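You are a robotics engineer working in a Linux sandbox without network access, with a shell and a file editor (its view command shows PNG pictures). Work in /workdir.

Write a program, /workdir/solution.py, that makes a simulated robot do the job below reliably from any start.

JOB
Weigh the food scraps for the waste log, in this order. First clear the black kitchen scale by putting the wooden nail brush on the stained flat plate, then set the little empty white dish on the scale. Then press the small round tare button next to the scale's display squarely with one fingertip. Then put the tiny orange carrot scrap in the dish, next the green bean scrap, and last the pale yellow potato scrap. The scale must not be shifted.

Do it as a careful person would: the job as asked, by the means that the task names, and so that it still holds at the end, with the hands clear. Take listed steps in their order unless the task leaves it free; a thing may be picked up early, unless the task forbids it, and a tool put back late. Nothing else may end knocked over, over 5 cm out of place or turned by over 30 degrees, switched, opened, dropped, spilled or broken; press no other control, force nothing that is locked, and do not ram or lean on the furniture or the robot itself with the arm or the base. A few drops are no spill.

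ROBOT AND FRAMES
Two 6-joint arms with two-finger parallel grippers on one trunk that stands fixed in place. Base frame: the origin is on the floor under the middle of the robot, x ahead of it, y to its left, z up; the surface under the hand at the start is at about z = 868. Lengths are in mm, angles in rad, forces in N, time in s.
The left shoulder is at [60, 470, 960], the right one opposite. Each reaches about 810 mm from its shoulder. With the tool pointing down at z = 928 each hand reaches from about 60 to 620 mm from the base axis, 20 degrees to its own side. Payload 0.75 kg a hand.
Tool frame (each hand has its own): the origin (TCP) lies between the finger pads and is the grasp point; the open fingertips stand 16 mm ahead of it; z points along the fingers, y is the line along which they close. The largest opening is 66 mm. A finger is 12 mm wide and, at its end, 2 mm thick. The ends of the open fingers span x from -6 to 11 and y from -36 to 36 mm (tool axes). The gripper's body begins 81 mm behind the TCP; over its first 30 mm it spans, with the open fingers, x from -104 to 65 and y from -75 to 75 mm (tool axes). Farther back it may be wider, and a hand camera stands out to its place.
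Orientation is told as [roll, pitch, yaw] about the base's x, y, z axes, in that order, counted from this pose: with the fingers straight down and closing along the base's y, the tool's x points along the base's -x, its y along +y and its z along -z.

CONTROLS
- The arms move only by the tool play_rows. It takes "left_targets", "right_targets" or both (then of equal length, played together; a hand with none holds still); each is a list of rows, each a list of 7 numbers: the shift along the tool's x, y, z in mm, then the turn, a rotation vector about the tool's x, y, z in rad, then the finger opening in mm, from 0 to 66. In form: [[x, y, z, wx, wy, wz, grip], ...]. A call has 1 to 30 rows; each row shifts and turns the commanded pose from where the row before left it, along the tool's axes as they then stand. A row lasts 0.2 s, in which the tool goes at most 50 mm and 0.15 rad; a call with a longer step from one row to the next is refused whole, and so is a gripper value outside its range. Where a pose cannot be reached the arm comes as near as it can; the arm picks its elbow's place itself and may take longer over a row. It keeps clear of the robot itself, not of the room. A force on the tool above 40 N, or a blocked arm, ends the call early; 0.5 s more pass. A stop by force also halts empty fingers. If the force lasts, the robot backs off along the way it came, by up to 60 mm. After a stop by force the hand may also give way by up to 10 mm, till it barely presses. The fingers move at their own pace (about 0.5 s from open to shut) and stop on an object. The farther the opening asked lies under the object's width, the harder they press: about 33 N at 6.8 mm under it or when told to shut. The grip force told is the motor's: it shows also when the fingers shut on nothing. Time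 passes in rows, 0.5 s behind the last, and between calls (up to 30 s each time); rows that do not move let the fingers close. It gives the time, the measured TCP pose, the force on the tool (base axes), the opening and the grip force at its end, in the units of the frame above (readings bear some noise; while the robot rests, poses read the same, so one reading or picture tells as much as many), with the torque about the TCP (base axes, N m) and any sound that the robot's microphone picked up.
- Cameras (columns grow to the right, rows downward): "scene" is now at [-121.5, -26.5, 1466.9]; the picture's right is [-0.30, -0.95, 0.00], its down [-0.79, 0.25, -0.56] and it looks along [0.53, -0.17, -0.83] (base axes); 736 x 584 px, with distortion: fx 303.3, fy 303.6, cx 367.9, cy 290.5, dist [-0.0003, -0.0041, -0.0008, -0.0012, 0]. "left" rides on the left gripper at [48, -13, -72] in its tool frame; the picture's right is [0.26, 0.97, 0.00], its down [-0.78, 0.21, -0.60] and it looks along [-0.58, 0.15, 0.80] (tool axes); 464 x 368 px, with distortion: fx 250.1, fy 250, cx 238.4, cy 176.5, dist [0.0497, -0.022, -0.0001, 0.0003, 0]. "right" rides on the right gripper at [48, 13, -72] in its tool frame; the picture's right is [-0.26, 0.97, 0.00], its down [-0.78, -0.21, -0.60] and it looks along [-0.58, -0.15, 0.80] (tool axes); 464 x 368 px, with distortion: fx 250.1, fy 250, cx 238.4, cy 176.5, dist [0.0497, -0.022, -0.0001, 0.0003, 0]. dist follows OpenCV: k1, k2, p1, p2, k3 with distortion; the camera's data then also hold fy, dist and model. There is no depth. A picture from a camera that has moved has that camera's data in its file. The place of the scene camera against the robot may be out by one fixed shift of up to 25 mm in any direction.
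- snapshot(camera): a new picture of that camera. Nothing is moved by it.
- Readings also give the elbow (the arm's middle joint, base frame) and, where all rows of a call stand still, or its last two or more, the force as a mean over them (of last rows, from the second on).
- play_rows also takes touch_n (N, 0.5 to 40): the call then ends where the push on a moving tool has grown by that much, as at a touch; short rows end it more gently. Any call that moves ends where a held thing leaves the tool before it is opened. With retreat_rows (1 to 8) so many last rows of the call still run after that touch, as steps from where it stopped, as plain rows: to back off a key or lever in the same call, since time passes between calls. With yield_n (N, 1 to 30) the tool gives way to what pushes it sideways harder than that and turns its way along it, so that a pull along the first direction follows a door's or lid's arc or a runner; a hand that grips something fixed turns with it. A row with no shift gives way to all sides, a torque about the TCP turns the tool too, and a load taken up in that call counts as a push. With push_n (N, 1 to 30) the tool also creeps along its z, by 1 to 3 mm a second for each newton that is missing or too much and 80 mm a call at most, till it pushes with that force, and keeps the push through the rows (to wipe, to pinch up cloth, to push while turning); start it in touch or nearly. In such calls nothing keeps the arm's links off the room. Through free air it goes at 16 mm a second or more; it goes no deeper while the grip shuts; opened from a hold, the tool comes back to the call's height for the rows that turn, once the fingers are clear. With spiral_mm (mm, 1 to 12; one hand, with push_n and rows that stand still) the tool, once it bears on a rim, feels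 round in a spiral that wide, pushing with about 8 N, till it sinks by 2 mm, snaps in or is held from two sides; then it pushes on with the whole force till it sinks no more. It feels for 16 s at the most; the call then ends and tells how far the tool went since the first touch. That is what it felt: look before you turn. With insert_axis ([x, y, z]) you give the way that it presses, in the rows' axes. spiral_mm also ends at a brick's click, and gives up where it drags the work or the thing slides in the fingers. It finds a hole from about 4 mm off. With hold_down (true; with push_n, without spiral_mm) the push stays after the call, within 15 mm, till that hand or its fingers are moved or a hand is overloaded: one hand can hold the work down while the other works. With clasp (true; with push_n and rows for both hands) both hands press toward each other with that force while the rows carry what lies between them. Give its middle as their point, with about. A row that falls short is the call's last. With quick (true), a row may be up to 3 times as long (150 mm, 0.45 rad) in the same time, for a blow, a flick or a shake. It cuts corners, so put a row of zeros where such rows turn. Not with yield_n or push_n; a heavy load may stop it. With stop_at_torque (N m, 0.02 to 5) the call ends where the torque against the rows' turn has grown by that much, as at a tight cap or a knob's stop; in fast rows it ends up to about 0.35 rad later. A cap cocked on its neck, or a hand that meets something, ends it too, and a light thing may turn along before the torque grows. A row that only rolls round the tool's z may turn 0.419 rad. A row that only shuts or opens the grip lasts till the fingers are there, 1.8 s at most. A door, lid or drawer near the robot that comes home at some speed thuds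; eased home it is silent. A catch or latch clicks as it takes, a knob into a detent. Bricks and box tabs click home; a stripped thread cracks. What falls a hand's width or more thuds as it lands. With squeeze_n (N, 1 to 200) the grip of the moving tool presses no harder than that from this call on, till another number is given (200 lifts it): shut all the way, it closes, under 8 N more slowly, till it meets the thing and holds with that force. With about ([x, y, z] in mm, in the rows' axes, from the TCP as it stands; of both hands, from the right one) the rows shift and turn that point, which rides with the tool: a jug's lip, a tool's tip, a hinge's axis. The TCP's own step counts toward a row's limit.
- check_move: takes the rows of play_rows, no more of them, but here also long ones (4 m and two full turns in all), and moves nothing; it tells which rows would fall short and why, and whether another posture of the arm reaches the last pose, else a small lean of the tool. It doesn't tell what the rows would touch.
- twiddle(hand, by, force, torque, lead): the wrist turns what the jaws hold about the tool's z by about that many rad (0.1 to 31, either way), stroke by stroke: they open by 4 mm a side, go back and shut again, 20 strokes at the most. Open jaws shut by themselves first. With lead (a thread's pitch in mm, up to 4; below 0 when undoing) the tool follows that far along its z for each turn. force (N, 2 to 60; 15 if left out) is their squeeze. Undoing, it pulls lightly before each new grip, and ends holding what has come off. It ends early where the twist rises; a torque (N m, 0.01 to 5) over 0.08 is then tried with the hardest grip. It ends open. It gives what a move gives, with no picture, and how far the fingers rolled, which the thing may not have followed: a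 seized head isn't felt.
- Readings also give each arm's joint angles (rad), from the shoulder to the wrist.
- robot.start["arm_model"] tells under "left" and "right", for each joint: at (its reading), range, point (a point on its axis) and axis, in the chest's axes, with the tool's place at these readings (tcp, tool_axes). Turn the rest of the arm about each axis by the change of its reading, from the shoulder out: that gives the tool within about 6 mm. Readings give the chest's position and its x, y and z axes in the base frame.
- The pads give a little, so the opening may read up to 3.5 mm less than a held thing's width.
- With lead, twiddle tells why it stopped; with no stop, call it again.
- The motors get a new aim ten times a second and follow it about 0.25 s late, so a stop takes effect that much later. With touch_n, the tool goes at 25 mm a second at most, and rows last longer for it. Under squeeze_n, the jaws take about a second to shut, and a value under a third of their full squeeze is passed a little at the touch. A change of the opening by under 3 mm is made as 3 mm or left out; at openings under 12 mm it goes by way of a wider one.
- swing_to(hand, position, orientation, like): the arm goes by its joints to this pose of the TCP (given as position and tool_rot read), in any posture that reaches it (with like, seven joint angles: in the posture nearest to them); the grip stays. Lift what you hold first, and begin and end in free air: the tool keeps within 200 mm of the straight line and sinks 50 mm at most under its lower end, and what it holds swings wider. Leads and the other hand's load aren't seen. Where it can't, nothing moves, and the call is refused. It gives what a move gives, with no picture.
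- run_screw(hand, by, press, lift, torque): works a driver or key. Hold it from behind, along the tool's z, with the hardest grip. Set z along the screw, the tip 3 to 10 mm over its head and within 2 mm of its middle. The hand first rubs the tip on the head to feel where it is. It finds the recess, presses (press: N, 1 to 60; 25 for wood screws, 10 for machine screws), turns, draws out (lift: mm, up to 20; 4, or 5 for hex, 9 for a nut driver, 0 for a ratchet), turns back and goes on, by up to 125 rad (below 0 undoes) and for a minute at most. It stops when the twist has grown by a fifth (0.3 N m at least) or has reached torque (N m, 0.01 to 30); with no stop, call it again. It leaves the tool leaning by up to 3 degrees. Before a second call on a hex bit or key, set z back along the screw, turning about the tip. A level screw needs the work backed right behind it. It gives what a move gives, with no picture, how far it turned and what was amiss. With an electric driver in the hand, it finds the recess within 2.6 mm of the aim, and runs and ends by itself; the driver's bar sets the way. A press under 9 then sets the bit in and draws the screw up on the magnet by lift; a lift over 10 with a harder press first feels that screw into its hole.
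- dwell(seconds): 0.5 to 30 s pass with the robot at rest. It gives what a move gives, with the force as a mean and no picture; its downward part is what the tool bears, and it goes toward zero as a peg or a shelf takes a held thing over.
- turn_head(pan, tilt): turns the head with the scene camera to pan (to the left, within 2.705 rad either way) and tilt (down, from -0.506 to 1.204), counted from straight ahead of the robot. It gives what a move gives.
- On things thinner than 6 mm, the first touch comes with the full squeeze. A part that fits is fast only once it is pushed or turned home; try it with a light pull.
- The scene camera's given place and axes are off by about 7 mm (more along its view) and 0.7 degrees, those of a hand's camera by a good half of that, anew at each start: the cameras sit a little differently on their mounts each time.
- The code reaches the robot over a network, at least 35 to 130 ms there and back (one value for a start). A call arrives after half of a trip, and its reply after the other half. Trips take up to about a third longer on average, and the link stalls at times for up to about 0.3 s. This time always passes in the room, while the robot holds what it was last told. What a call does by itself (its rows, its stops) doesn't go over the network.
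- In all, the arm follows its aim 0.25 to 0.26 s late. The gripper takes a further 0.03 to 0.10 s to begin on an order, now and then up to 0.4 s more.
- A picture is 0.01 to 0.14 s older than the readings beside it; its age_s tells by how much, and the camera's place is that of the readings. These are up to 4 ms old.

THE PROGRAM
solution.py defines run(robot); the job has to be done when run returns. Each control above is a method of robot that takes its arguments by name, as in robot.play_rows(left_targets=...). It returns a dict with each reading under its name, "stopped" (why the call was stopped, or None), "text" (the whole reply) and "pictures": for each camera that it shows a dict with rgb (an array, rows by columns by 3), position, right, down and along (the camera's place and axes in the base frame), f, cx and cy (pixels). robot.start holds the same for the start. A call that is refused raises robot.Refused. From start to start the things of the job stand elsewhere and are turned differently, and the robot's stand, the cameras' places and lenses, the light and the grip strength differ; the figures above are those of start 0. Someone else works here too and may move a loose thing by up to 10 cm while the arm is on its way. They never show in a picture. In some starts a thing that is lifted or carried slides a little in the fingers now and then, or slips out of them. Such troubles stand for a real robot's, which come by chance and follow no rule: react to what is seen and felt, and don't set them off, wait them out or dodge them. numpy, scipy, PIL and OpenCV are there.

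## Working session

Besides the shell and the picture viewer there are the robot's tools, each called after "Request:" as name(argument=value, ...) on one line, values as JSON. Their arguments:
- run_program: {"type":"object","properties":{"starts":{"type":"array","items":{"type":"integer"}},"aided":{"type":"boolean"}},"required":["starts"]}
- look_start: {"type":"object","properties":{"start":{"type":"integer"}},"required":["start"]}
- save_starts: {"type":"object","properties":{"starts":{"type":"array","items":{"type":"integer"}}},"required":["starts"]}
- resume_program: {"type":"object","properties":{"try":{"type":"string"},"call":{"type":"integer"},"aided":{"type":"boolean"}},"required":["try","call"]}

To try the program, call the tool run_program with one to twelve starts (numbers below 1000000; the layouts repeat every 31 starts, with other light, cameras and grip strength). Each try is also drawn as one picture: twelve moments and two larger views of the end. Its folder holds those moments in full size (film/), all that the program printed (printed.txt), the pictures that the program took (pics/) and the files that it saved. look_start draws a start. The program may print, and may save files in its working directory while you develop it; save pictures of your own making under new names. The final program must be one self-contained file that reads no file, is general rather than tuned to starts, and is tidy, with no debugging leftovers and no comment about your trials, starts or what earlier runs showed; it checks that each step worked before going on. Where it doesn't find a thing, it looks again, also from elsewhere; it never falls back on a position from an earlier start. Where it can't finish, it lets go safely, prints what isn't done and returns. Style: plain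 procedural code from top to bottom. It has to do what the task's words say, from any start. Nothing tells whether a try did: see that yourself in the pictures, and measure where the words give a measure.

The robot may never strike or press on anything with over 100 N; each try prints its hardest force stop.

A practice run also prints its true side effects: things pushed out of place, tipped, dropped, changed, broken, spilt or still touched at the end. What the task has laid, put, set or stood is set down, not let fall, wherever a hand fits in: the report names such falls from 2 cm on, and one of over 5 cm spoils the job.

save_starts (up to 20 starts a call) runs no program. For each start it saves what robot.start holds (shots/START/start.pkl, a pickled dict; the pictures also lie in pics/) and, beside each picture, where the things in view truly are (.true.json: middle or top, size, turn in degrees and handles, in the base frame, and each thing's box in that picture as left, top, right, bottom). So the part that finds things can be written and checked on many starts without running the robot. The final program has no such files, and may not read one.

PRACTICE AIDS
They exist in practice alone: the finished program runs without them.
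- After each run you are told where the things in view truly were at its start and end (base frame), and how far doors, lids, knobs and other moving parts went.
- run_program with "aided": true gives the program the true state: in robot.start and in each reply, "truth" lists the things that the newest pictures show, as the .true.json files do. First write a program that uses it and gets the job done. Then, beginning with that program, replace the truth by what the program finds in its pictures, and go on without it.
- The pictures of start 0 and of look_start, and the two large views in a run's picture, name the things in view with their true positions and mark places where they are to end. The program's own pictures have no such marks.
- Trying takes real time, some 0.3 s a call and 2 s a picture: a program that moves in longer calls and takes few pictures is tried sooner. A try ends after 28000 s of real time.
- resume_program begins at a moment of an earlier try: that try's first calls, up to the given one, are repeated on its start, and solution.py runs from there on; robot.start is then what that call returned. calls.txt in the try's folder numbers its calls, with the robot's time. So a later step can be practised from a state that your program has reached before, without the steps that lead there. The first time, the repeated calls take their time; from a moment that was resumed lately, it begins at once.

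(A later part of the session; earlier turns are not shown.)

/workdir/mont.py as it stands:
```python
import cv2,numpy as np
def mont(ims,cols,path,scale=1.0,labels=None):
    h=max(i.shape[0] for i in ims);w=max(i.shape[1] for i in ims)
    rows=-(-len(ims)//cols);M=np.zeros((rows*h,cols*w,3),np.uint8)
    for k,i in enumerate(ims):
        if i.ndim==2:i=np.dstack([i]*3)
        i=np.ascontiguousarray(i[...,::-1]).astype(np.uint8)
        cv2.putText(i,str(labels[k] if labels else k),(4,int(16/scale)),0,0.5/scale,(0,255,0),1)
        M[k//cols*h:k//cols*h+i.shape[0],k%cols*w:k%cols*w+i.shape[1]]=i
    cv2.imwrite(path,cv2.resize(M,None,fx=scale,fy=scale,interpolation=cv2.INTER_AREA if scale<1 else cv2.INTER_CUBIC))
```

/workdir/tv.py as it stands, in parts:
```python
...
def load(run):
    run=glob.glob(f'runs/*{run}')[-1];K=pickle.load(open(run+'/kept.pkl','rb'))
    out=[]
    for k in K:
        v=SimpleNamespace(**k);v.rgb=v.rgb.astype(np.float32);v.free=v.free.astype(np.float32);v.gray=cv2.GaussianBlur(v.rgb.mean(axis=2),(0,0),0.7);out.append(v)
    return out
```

View /workdir/v/a.png

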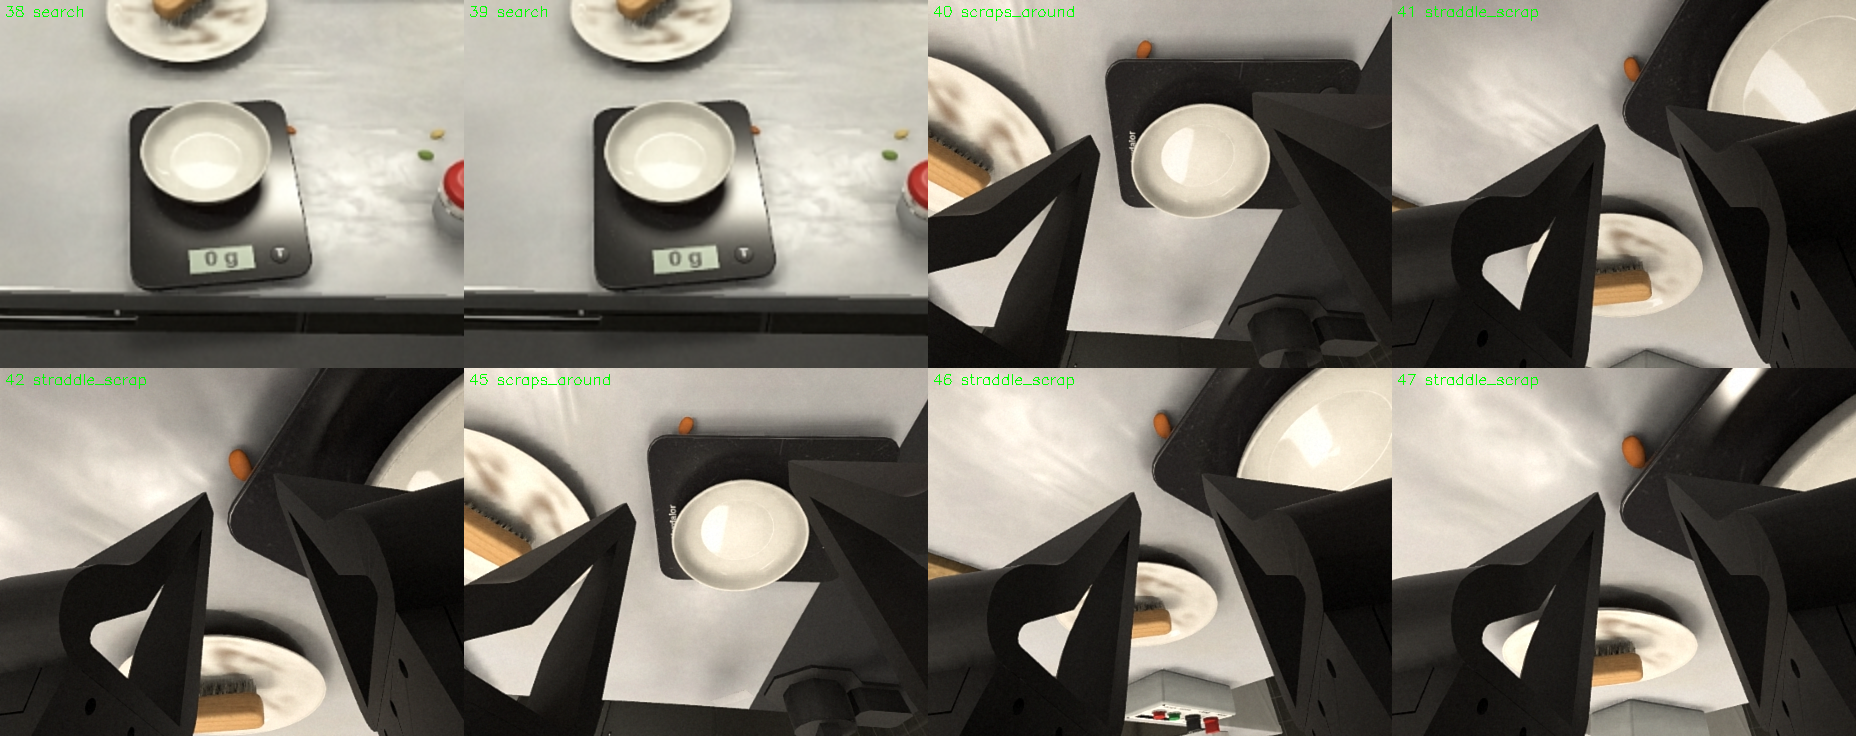

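```bash
cd /workdir && python3 - <<'E'
import pickle,glob,numpy as np,cv2
from mont import mont
ims=[];lab=[]
for run,sel in (('023_start10',[88,91,93]),('025_start43',None),('024_start9',None)):
    K=pickle.load(open(f'runs/{run}/kept.pkl','rb'))
    if sel is None: sel=[i for i,k in enumerate(K) if k['fn']=='take_scrap'][:1]
    for i in sel:
        im=K[i]['rgb'][:230].astype(np.float32)/255
        ims.append((255*im**0.5).astype(np.uint8));lab.append(f'{run} {i}')
K=pickle.load(open(f'runs/023_start9/kept.pkl','rb'));im=K[123]['rgb'][:230].astype(np.float32)/255
ims.append((255*im**0.5).astype(np.uint8));lab.append('9')
mont(ims,2,'v/a.png',2.0,lab)
E
```

```text
(no output)
```

View /workdir/v/a.png

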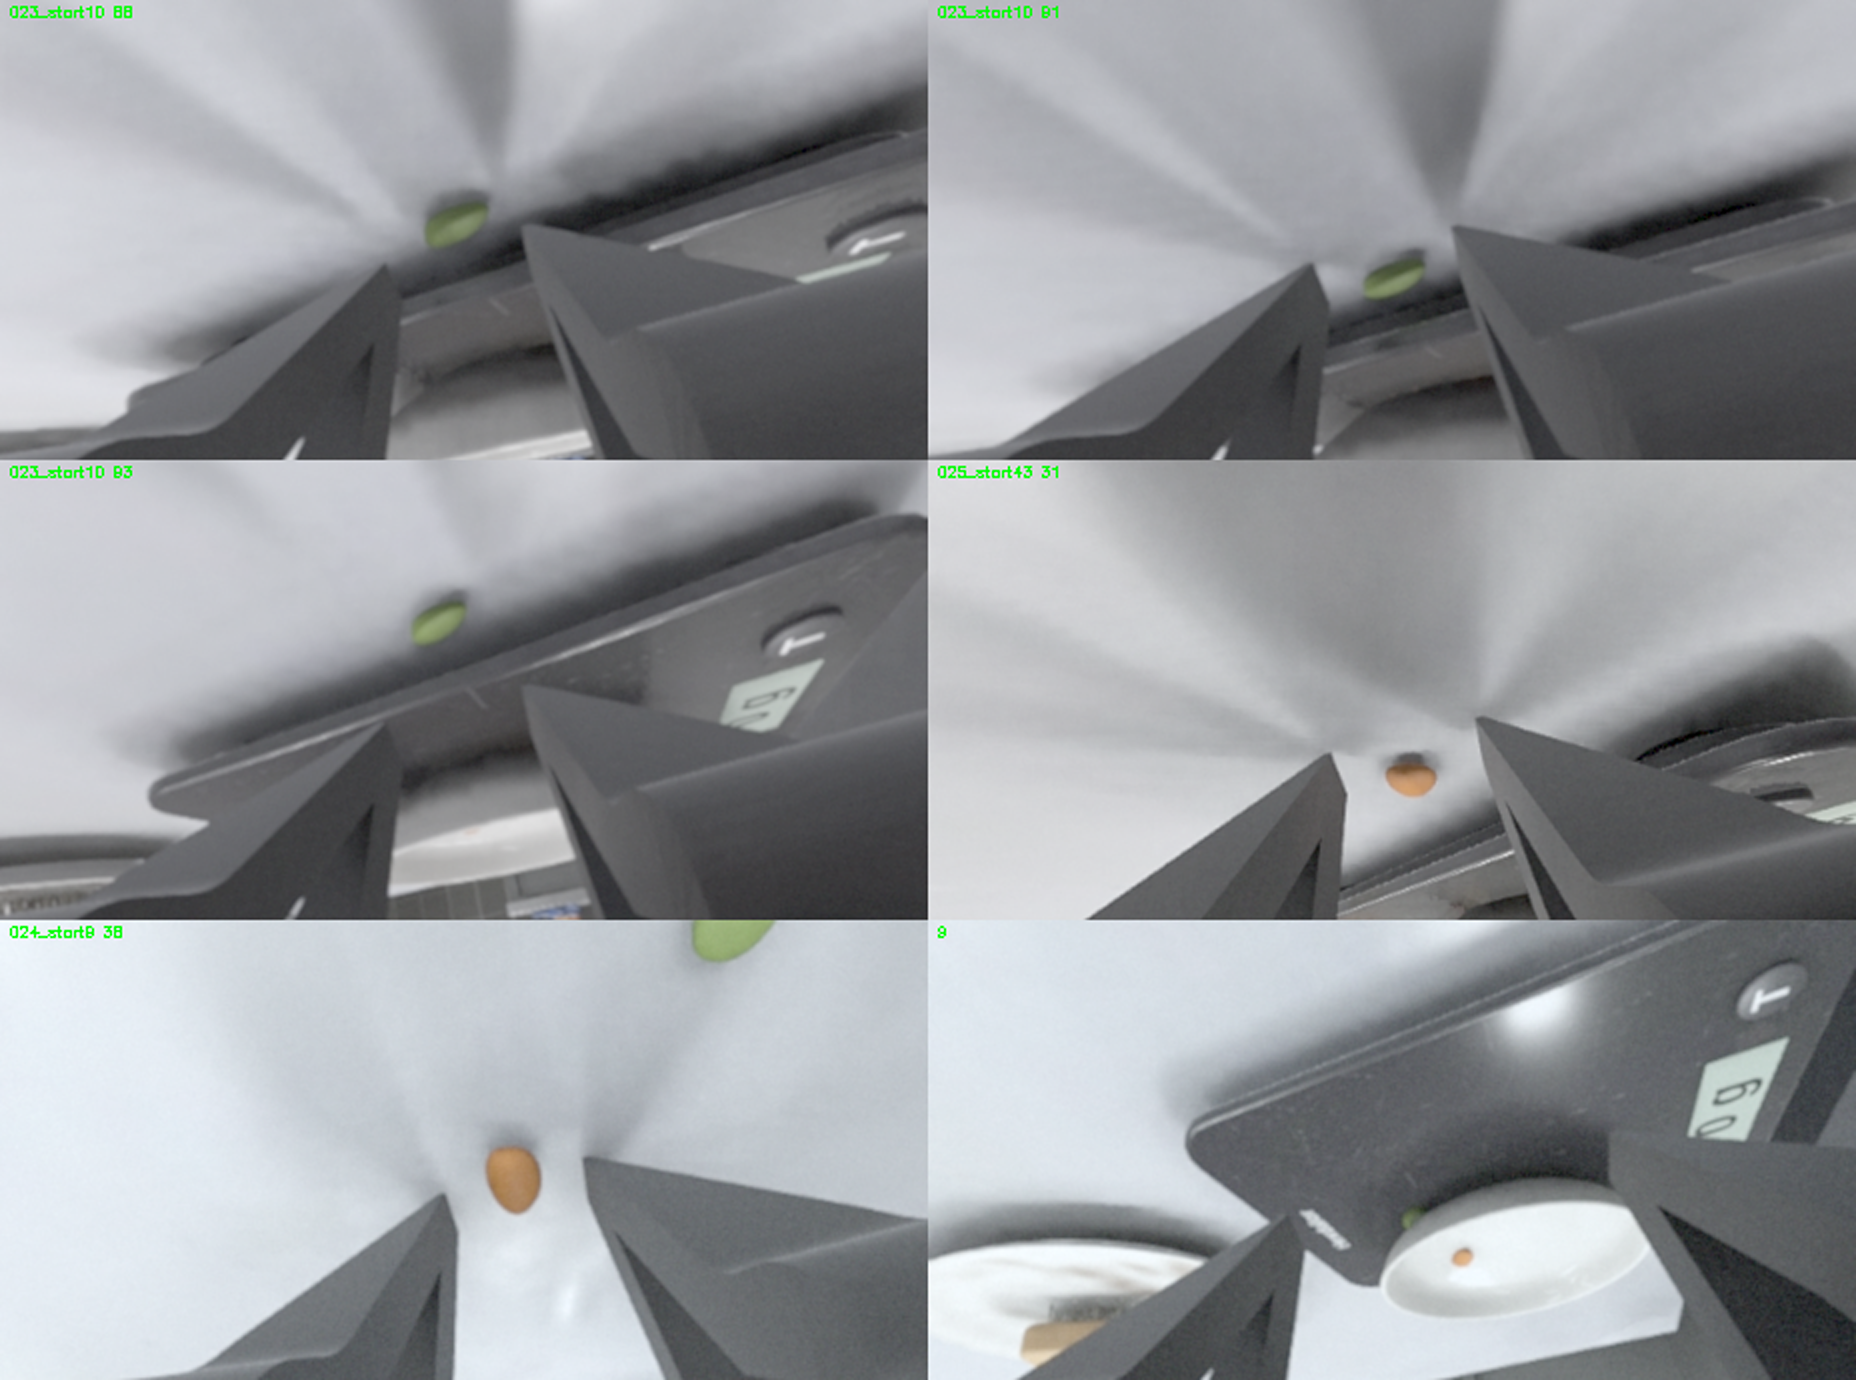

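```bash
cd /workdir && wc -l src/*.py && cat src/a_head.py src/b_vision.py
```

```text
  107 src/a_head.py
  350 src/b_vision.py
  293 src/c_arms.py
  386 src/d_job.py
  385 src/e_rest.py
   45 src/z_debug.py
   13 src/zz_inject.py
   69 src/zz_pinch.py
 1648 total
"""Weigh the food scraps: brush to the plate, dish on the scale, tare, then carrot, bean and potato.

The scene camera gives a map of the counter. Each hand camera is calibrated against its own fingers,
finds the arm's true lean and offset from the outlines of the scale and the dish, and guides every
grasp and the key press. Heights are confirmed by touch. Lengths are in mm, angles in rad.
"""
from types import SimpleNamespace

import cv2
import numpy as np
from scipy.optimize import least_squares
from scipy.spatial.transform import Rotation

# The things of the job. Places on the scale count from its middle, x away from its display.
COUNTER_Z = 868.0
WORK_MIDDLE, WORK_SPAN = np.array([450.0, -20.0]), np.array([290.0, 600.0])
SCALE_LENGTH, SCALE_WIDTH, SCALE_TOP = 220.0, 170.0, COUNTER_Z + 18
PAN_PLACE = np.array([18.0, 0.0])
DISPLAY_PLACE, DISPLAY_SIZE = np.array([-86.0, 0.0]), np.array([24.0, 60.0])
BUTTON_PLACE, BUTTON_RADIUS, BUTTON_TOP = np.array([-86.0, -55.0]), 8.5, SCALE_TOP + 3
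DISH_RADIUS, DISH_HEIGHT, DISH_FLOOR = 65.0, 29.0, 8.0
PLATE_RADIUS, PLATE_HEIGHT, PLATE_FLOOR = 100.0, 19.0, 6.0
BRUSH_LENGTH, BRUSH_WIDTH, BRUSH_HEIGHT, BRUSH_WOOD = 95.0, 36.0, 34.0, 18.0
TIMER_RADIUS, TIMER_HEIGHT = 33.0, 58.0
SCRAP_RADIUS, SCRAP_MIDDLE = 9.0, 3.0
SCRAP_HUES = {"carrot": (13, 30.5), "bean": (62, 105), "potato": (38, 56)}

# The hand, in tool axes: the middle and the ends of the fingertips' edge, and the open jaws.
TIP = np.array([3.5, 0.0, 16.0])
TIP_ENDS = np.array([[-1.4, 0.0, 16.0], [8.3, 0.0, 16.0]])
OPEN = 66.0
DOWN = np.diag([-1.0, 1.0, -1.0])
UP = np.array([0.0, 0.0, 1.0])


class Trouble(Exception):
    """A step cannot be finished."""


# ---------------------------------------------------------------- geometry

def turn(vector):
    return Rotation.from_rotvec(vector).as_matrix()


def turn_vector(matrix):
    return Rotation.from_matrix(matrix).as_rotvec()


def heading(angle):
    return np.array([np.cos(angle), np.sin(angle)])


def bearing(vector):
    return np.arctan2(vector[1], vector[0])


def wrap(angle, period=2 * np.pi):
    return (angle + period / 2) % period - period / 2


def spin(points, angle):
    """Points of the plane, turned about the origin."""
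    return np.asarray(points) @ np.array([heading(angle), heading(angle + np.pi / 2)])


def at_height(points, z):
    points = np.asarray(points, float)[..., :2]
    return np.concatenate([points, np.full(points.shape[:-1] + (1,), z)], axis=-1)


def distance(a, b):
    """Distance as seen from above."""
    return np.linalg.norm(np.asarray(a)[..., :2] - np.asarray(b)[..., :2], axis=-1)


def circle_outline(radius, count=90):
    normals = heading(np.linspace(0, 2 * np.pi, count, endpoint=False)).T
    return radius * normals, normals


def box_outline(length, width, corner, spacing):
    """Points and outward normals of a rectangle with round corners."""
    points, normals = [], []
    for side, (depth, span) in enumerate([(length, width), (width, length)] * 2):
        half = span / 2 - corner
        along = np.linspace(-half, half, int(2 * half / spacing) + 1)
        arc = heading(np.linspace(0, np.pi / 2, 7)[1:-1]).T
        edge = np.vstack([np.c_[np.full(len(along), depth / 2), along],
                          [depth / 2 - corner, half] + corner * arc])
        points.append(spin(edge, side * np.pi / 2))
        normals.append(spin(np.vstack([np.tile([1.0, 0.0], (len(along), 1)), arc]), side * np.pi / 2))
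    return np.vstack(points), np.vstack(normals)


def make_shape(outline, height, outside):
    """An outline at a height over its foot; outside is +1 if it is brighter around it, else -1."""
    return SimpleNamespace(points=outline[0], normals=outline[1], height=height, outside=outside)


SCALE = make_shape(box_outline(SCALE_LENGTH, SCALE_WIDTH, 20, 6), SCALE_TOP - COUNTER_Z, 1)
DISH = make_shape(circle_outline(DISH_RADIUS), DISH_HEIGHT, -1)
PLATE = make_shape(circle_outline(PLATE_RADIUS), PLATE_HEIGHT, -1)
BRUSH = make_shape(box_outline(BRUSH_LENGTH, BRUSH_WIDTH, 11, 40), BRUSH_HEIGHT, -1)
DISPLAY = make_shape(box_outline(*DISPLAY_SIZE, 0.5, 2), 0.0, -1)


# ---------------------------------------------------------------- pictures

def camera_pose(picture):
    axes = np.c_[picture["right"], picture["down"], picture["along"]]
    return np.array(picture["position"], float), Rotation.from_matrix(axes).as_matrix()


def make_view(picture, position, axes, pivot=None):
    """A picture with its camera's pose; a correction of its lean turns it about the pivot."""
    rgb = picture["rgb"].astype(np.float32)
    free = np.zeros(rgb.shape[:2], np.float32)
    free[3:-3, 3:-3] = 1
    return SimpleNamespace(
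        rgb=rgb, gray=cv2.GaussianBlur(rgb.mean(axis=2), (0, 0), 0.7), free=free,
        position=position, axes=axes, pivot=position if pivot is None else pivot,
        focal=np.array([picture["f"], picture.get("fy", picture["f"])], float),
        centre=np.array([picture["cx"], picture["cy"]], float),
        dist=np.array(picture.get("dist", np.zeros(5)), float))


def corrected(view, lean, shift):
    """The same view with its camera turned about the pivot and shifted."""
    rotation = turn(lean)
    return SimpleNamespace(**{**vars(view), "axes": rotation @ view.axes, "pivot": view.pivot + shift,
                              "position": view.pivot + rotation @ (view.position - view.pivot) + shift})


def project(view, points):
    local = (np.asarray(points, float) - view.position) @ view.axes
    flat = local[..., :2] / np.maximum(local[..., 2:], 1e-3)
    x, y = np.clip(flat[..., 0], -1.3, 1.3), np.clip(flat[..., 1], -1.1, 1.1)
    k1, k2, p1, p2, k3 = view.dist
    r2 = x * x + y * y
    bent = flat * (1 + r2 * (k1 + r2 * (k2 + r2 * k3)))[..., None] + np.stack(
        [2 * p1 * x * y + p2 * (r2 + 2 * x * x), p1 * (r2 + 2 * y * y) + 2 * p2 * x * y], axis=-1)
    return np.clip(view.centre + view.focal * bent, -5000, 5000)


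def sight_lines(view, pixels):
    flat = (np.asarray(pixels, float) - view.centre) / view.focal
    flat = cv2.undistortPoints(flat.reshape(-1, 1, 2), np.eye(3), view.dist).reshape(flat.shape)
    return at_height(flat, 1.0) @ view.axes.T


def on_plane(view, pixels, z):
    """Where the pixels' lines of sight meet a level plane."""
    lines = sight_lines(view, pixels)
    return view.position[:2] + lines[..., :2] * (z - view.position[2]) / np.minimum(lines[..., 2:], -0.05)


def sample(image, pixels, border=cv2.BORDER_REPLICATE):
    pixels = np.asarray(pixels, np.float32)
    grid = pixels.reshape(-1, 1, 2) if pixels.ndim < 3 else pixels
    values = cv2.remap(image, grid, None, cv2.INTER_LINEAR, borderMode=border)
    return values.reshape(pixels.shape[:-1] + image.shape[2:])


def in_sight(view, pixels):
    return sample(view.free, pixels, cv2.BORDER_CONSTANT) > 0.99


def plane_grid(middle, span, step, yaw=0.0):
    xs, ys = (np.arange(-int(half / step), int(half / step) + 1) * step for half in span)
    return np.asarray(middle)[:2] + spin(np.stack(np.meshgrid(xs, ys, indexing="ij"), axis=-1), yaw)


def find_edges(view, points, tangents, reach, sign):
    """Seeks the strongest step in brightness across each point of a line in space.

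    Returns the steps' pixels, the line's normals in the picture, and which steps are distinct.
    """
    pixels = project(view, points)
    along = project(view, points + 0.1 * tangents) - pixels
    along /= np.linalg.norm(along, axis=1, keepdims=True) + 1e-9
    normals = np.c_[-along[:, 1], along[:, 0]]
    offsets = np.arange(-reach - 1, reach + 1.1, 0.5)
    profile = sample(view.gray, pixels[:, None] + offsets[:, None] * normals[:, None])
    steps = sign * (profile[:, 4:] - profile[:, :-4])
    best = np.clip(steps.argmax(axis=1), 1, steps.shape[1] - 2)
    before, peak, after = (steps[np.arange(len(best)), best + k] for k in (-1, 0, 1))
    fine = np.clip((before - after) / np.minimum(before - 2 * peak + after, -1e-6), -1, 1)
    found = pixels + normals * (offsets[best + 2] + 0.25 * fine)[:, None]
    distinct = (peak > 3) & (peak >= np.maximum(before, after))
    return found, normals, distinct & in_sight(view, pixels) & in_sight(view, found)


# ---------------------------------------------------------------- the fingers in a hand's picture

def finger_edges(opening):
    """Points and tangents of the straight edges that outline the two fingertips, in tool axes."""
    points, tangents = [], []
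    corners = np.array([[14.7, 15.3, -15], [8.3, 2.25, 16], [8.3, 0, 16], [-1.4, 0, 16], [-17.7, 4.5, -30]])
    for side in (-1, 1):
        finger = (corners + [0, opening / 2, 0]) * [1, side, 1]
        for first, count in ((0, 14), (2, 8), (3, 14)):
            edge = finger[first + 1] - finger[first]
            points.append(finger[first] + np.linspace(0.12, 0.88, count)[:, None] * edge)
            tangents.append(np.tile(side * edge / np.linalg.norm(edge), (count, 1)))
    return np.vstack(points), np.vstack(tangents)


def fit_mount(view, opening):
    """Corrects a hand camera's pose in tool axes till the fingers fit; also tells how well they do."""
    points, tangents = finger_edges(opening)
    normals = find_edges(view, points, tangents, 2, 1)[1]
    shifts = np.mgrid[-18:19:2, -18:19:2, -40:41:2].reshape(3, -1).T @ view.axes.T
    pixels = project(view, points - shifts[:, None])
    contrast = sample(view.gray, pixels + 5 * normals) - sample(view.gray, pixels - 5 * normals)
    guess = np.r_[0.0, 0.0, 0.0, shifts[np.clip(contrast, -40, 40).sum(axis=1).argmax()]]
    for reach in (10, 7, 5, 3, 2):
        found, normals, ok = find_edges(corrected(view, guess[:3], guess[3:]), points, tangents, reach, 1)

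        def misses(v):
            return ((project(corrected(view, v[:3], v[3:]), points) - found) * normals).sum(axis=1)

        guess = least_squares(lambda v: np.r_[misses(v)[ok], v[:3] / 0.02, v[3:] / 15], guess, loss="cauchy",
                              f_scale=max(0.6, reach / 4), x_scale=[0.01] * 3 + [1] * 3, max_nfev=20).x
    fitting = ok & (np.abs(misses(guess)) < 0.6)
    return corrected(view, guess[:3], guess[3:]), fitting.reshape(2, -1).mean(axis=1).min()


def hide_fingers(view, mount, opening):
    """Marks the part of a hand's picture that the fingers cover."""
    blade = [[8.3, 0, 16], [-1.4, 0, 16], [8.3, 2.3, 16], [-26, 7, -55], [20, 26, -42], [20, 5, -55], [-5, 35, -55]]
    knuckle = [[19, 3, -27], [27, 4, -36], [19, 21, -27], [27, 25, -36], [27, 28, -50], [20, 5, -55]]
    camera = SimpleNamespace(**{**vars(view), "position": mount[0], "axes": mount[1]})
    covered = np.zeros(view.free.shape, np.uint8)
    for side in (-1, 1):
        for part in (blade, knuckle):
            pixels = project(camera, (np.array(part) + [0, opening / 2, 0]) * [1, side, 1])
            cv2.fillConvexPoly(covered, cv2.convexHull(np.round(pixels).astype(np.int32)), 1)
    view.free[cv2.dilate(covered, np.ones((7, 7), np.uint8)) > 0] = 0


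# ---------------------------------------------------------------- outlines: scale, dish and plate

def outline_candidates(view, shape, foot, middle, span, yaws, count):
    """The likeliest places and yaws of an outline, from the edge directions in a view from above."""
    step = 2.0
    size = int(np.linalg.norm(shape.points, axis=1).max() / step) + 5
    grid = plane_grid(middle, np.broadcast_to(span, 2) + size * step, step)
    pixels = project(view, at_height(grid, foot + shape.height))
    top = cv2.GaussianBlur(sample(view.gray, pixels), (0, 0), 0.7)
    gx, gy = np.gradient(top)
    weight = cv2.erode(in_sight(view, pixels).astype(np.float32), np.ones((3, 3))) / (gx * gx + gy * gy + 6)
    field = np.dstack([(gx * gx - gy * gy) * weight, 2 * gx * gy * weight]).astype(np.float32)
    scores = []
    for yaw in yaws:
        cells = np.round(spin(shape.points, yaw) / step).astype(int) + size
        kernel = np.zeros((2 * size + 1, 2 * size + 1, 2), np.float32)
        kernel[cells[:, 0], cells[:, 1]] = heading(2 * (bearing(shape.normals.T) + yaw)).T
        scores.append(cv2.matchTemplate(field, cv2.GaussianBlur(kernel, (0, 0), 1.2), cv2.TM_CCORR))
    best, which = np.max(scores, axis=0), np.argmax(scores, axis=0)
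    candidates = []
    for _ in range(count):
        i, j = np.unravel_index(best.argmax(), best.shape)
        candidates.append((grid[i + size, j + size], yaws[which[i, j]]))
        best[max(i - 4, 0):i + 5, max(j - 4, 0):j + 5] = -np.inf
    return candidates


def fit_outline(view, shape, foot, place, yaw, lean_doubt, height_doubt, reaches):
    """Fits an outline's place and yaw together with the camera's lean and height."""
    count = len(shape.points)
    guess = np.zeros(6)

    def posed(v):
        return (corrected(view, [v[3], v[4], 0], v[5] * UP),
                at_height(place + v[:2] + spin(shape.points, yaw + v[2]), foot + shape.height))

    def misses(v):
        return ((project(*posed(v)) - found) * normals).sum(axis=1)

    for reach in reaches:
        tangents = at_height(spin(shape.normals, yaw + guess[2] + np.pi / 2), 0)
        found, normals, ok = find_edges(*posed(guess), tangents, reach, shape.outside)
        soft = max(0.5, reach / 4)

        def cost(v):
            off = misses(v)[ok] / soft
            return np.r_[np.sign(off) * np.sqrt(np.log1p(off * off)), v / doubts]

        doubts = np.array([30, 30, 0.2, lean_doubt, lean_doubt, height_doubt])
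        guess = least_squares(cost, guess, x_scale=doubts, max_nfev=15).x
    seen = in_sight(view, project(*posed(guess))).sum()
    fitting = (ok & (np.abs(misses(guess)) < 0.8)).sum()
    return SimpleNamespace(place=place + guess[:2], yaw=yaw + guess[2], foot=foot,
                           lean=np.array([guess[3], guess[4], 0]), rise=guess[5], view=posed(guess)[0],
                           share=fitting / count, quality=fitting / max(seen, 1))


def find_outline(view, shape, foot, middle, span, yaws=(0.0,), lean_doubt=0.003, height_doubt=2.0, share=0.3):
    """The best fit of an outline within span of the middle, or None."""
    reaches = (8, 6, 4, 3, 2) if lean_doubt > 0.005 else (3, 2, 2)
    fits = [fit_outline(view, shape, foot, place, yaw, lean_doubt, height_doubt, reaches)
            for place, yaw in outline_candidates(view, shape, foot, middle, span, yaws, 4)]
    best = max(fits, key=lambda fit: fit.share * fit.quality)
    return best if best.share > share and best.quality > 0.55 else None


# ---------------------------------------------------------------- colours: brush, timer and scraps

def true_colours(view):
    """The picture without its colour cast, taking the counter and the crockery as grey."""
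    rgb = cv2.GaussianBlur(view.rgb, (0, 0), 0.6)
    high, low = rgb.max(axis=2), rgb.min(axis=2)
    grey = (high > 70) & (high < 250) & (high - low < 0.27 * high) & (view.free > 0)
    if grey.sum() < 300:
        return rgb
    cast = np.median(rgb[grey] / rgb[grey].mean(axis=1, keepdims=True), axis=0)
    balanced = rgb / cast.astype(np.float32)
    glare = np.clip((low - 200) / 40, 0, 1)[..., None] * np.clip((high - 240) / 12, 0, 1)[..., None]
    return balanced + glare * (balanced.mean(axis=2, keepdims=True) - balanced)


def coloured_patches(view, hues, least_saturation):
    """Connected patches of a range of hues (in degrees), each as a mask with its window."""
    hue, saturation, value = cv2.split(cv2.cvtColor(true_colours(view), cv2.COLOR_RGB2HSV))
    mask = (((hue - hues[0]) % 360 < hues[1] - hues[0]) & (saturation > least_saturation)
            & (saturation * value > 16))
    count, labels, stats, _ = cv2.connectedComponentsWithStats(mask.astype(np.uint8))
    return [labels == k for k in range(1, count) if stats[k, cv2.CC_STAT_AREA] >= 60]


def patch_border(patch):
    contours = cv2.findContours(patch.astype(np.uint8), cv2.RETR_EXTERNAL, cv2.CHAIN_APPROX_NONE)[0]
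    return max(contours, key=len)[:, 0].astype(float)


def find_timer(view):
    """The place of the red timer that stands among the scraps, or None."""
    for patch in coloured_patches(view, (-20, 12), 0.5):
        border = on_plane(view, patch_border(patch), COUNTER_Z + TIMER_HEIGHT - 8)
        place, radius = cv2.minEnclosingCircle(border.astype(np.float32))
        if 24 < radius < 45 and (np.abs(place - WORK_MIDDLE) < WORK_SPAN).all():
            return np.array(place)
    return None


def brush_silhouette(view, place, yaw, foot):
    """The corners of the brush's wooden back as the view would show it."""
    top = foot + BRUSH_HEIGHT
    block = [at_height(place + spin(BRUSH.points * scale, yaw), z)
             for scale, z in (([0.95, 0.86], top), (1, top - 4), (1, top - BRUSH_WOOD))]
    corners = project(view, np.vstack(block))
    return corners[cv2.convexHull(corners.astype(np.float32), returnPoints=False)[:, 0]]


def find_brush(view, foot_at, middle, span):
    """Fits the brush's wooden back to the wood-coloured patches; foot_at gives what it would lie on."""
    clear = SimpleNamespace(free=cv2.erode(view.free, np.ones((3, 3))))
    fits = []
    for patch in coloured_patches(view, (16, 50), 0.27):
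        border = patch_border(patch)
        foot = foot_at(on_plane(view, border.mean(axis=0), SCALE_TOP + BRUSH_HEIGHT))
        level = foot + BRUSH_HEIGHT - BRUSH_WOOD / 2
        _, sides, angle = cv2.minAreaRect(on_plane(view, border, level).astype(np.float32))
        place = on_plane(view, border.mean(axis=0), level)
        border = border[in_sight(clear, border)]
        if (np.abs(place - middle) > span).any() or not 55 < max(sides) < 400 or len(border) < 30:
            continue
        pixel = np.linalg.norm(at_height(place, level) - view.position) / view.focal[0]

        def misses(v):
            hull = brush_silhouette(view, v[:2], v[2], foot + v[3])
            edges = np.roll(hull, -1, axis=0) - hull
            normals = np.c_[edges[:, 1], -edges[:, 0]] / (np.linalg.norm(edges, axis=1, keepdims=True) + 1e-9)
            return np.r_[(border @ normals.T - (hull * normals).sum(axis=1)).max(axis=1) * pixel, [v[3]] * 4]

        yaw = np.radians(angle) + (np.pi / 2 if sides[1] > sides[0] else 0)
        best = least_squares(misses, [*place, yaw, 0], loss="soft_l1", x_scale=[1, 1, 0.03, 1], max_nfev=40).x
        hull = np.round(brush_silhouette(view, best[:2], best[2], foot + best[3])).astype(np.int32)
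        body = cv2.fillConvexPoly(np.zeros(patch.shape, np.uint8), hull, 1) > 0
        overlap = (body & patch).sum() / ((body & (view.free > 0)) | patch).sum()
        if overlap > 0.62 and (body & patch).sum() > 0.45 * cv2.contourArea(hull):
            fits.append(SimpleNamespace(place=best[:2], yaw=best[2], foot=foot + best[3], overlap=overlap))
    return max(fits, key=lambda fit: fit.overlap, default=None)


def find_scraps(view, foot_behind, middle, span):
    """All small ovals in the scraps' hues within span of the middle, the most vivid first.

    foot_behind gives the height of what a thing seen at a pixel lies on.
    """
    rgb = true_colours(view)
    tint = (np.maximum(rgb[..., 0], rgb[..., 1]) - rgb[..., 2]) / (rgb.max(axis=2) + 25)
    vivid = rgb * np.maximum(tint, 0.01)[..., None] ** 2
    hues = cv2.cvtColor(cv2.GaussianBlur(vivid, (0, 0), 1.0), cv2.COLOR_RGB2HSV)[..., 0]
    nearest = np.argmin([np.abs(hues - np.mean(band)) for band in SCRAP_HUES.values()], axis=0)
    _, labels, stats, centres = cv2.connectedComponentsWithStats((tint > 0.13).astype(np.uint8))
    scraps = []
    for label in np.nonzero(stats[1:, cv2.CC_STAT_AREA] >= 4)[0] + 1:
        foot = foot_behind(centres[label])
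        place = on_plane(view, centres[label], foot + SCRAP_MIDDLE)
        pixel = np.linalg.norm(at_height(place, foot) - view.position) / view.focal[0]
        if (np.abs(place - middle) > span).any() or stats[label, 2:4].max() * pixel > 70:
            continue
        for index, (kind, (low, high)) in enumerate(SCRAP_HUES.items()):
            part = (labels == label) & (nearest == index)
            if part.sum() < max(4, 0.15 * stats[label, cv2.CC_STAT_AREA]):
                continue
            strength = np.percentile(tint[part], 85)
            pixels = np.argwhere(part & (tint > 0.55 * strength))[:, ::-1]
            if strength < 0.18 or len(pixels) < 4:
                continue
            spots = on_plane(view, pixels, foot + SCRAP_MIDDLE)
            lines = sight_lines(view, pixels)
            facing = lines / np.linalg.norm(lines, axis=1, keepdims=True) * pixel * view.focal[0]
            width, length = 4 * np.sqrt(np.abs(np.linalg.eigvalsh(np.cov(facing.T))[1:]))
            slope = (place - view.position[:2]) / (view.position[2] - foot)
            axes = np.linalg.eigh(np.cov(spots.T) - np.outer(slope, slope) * (SCRAP_MIDDLE / 2) ** 2)[1]
            hue = cv2.cvtColor(vivid[part].mean(axis=0)[None, None], cv2.COLOR_RGB2HSV)[0, 0, 0]
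            if low < hue < high and 7 < length < 27 and 3.5 < width < 17 and rgb[part].max(axis=1).mean() > 20:
                scraps.append(SimpleNamespace(kind=kind, place=spots.mean(axis=0), yaw=bearing(axes[:, 1]),
                                              foot=foot, strength=strength, steeply_seen=np.linalg.norm(slope) < 1.2))
                scraps[-1].hue, scraps[-1].size = hue, (length, width)  #DBG
    return sorted(scraps, key=lambda scrap: -scrap.strength)


# ---------------------------------------------------------------- the tare button and the display

def find_button(view, middle, yaw):
    """The place of the button near the middle, by the white T on its cap, or None."""
    step = 0.4
    x, y = np.moveaxis(plane_grid([0, 0], [7, 7], step), -1, 0)
    letter = ((np.abs(x - 3.9) < 1.1) & (np.abs(y) < 4.1)) | ((np.abs(x - 0.3) < 4.7) & (np.abs(y) < 1.2))
    letter = cv2.GaussianBlur(letter.astype(np.float32), (0, 0), 0.6 / step)
    grid = plane_grid(middle, [27, 22], step, yaw)
    top = sample(view.gray, project(view, at_height(grid, BUTTON_TOP)))
    scores = cv2.matchTemplate(top, letter, cv2.TM_CCOEFF_NORMED)
    i, j = np.unravel_index(scores.argmax(), scores.shape)
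    log('button score', scores.max())  #DBG
    return grid[i + len(letter) // 2, j + len(letter) // 2] if scores.max() > 0.7 else None


def text_width(view, middle, yaw):
    """How wide the display's text is, or None if it cannot be read in this view."""
    display = find_outline(view, DISPLAY, SCALE_TOP, middle, 18, (yaw,), height_doubt=8.0, share=0.6)
    if display is None:
        return None
    step = 0.5
    pixels = project(display.view, at_height(plane_grid(display.place, [6, 27.5], step, display.yaw), SCALE_TOP))
    face = sample(view.gray, pixels)
    blank = cv2.morphologyEx(face, cv2.MORPH_CLOSE, np.ones((1, 15)), borderType=cv2.BORDER_REPLICATE)
    ink = np.percentile(1 - face / (blank + 1), 85, axis=0)
    if not in_sight(view, pixels).all() or ink.max() < 0.15:
        return None
    return step * np.ptp(np.nonzero(ink > 0.45 * ink.max())[0])
```

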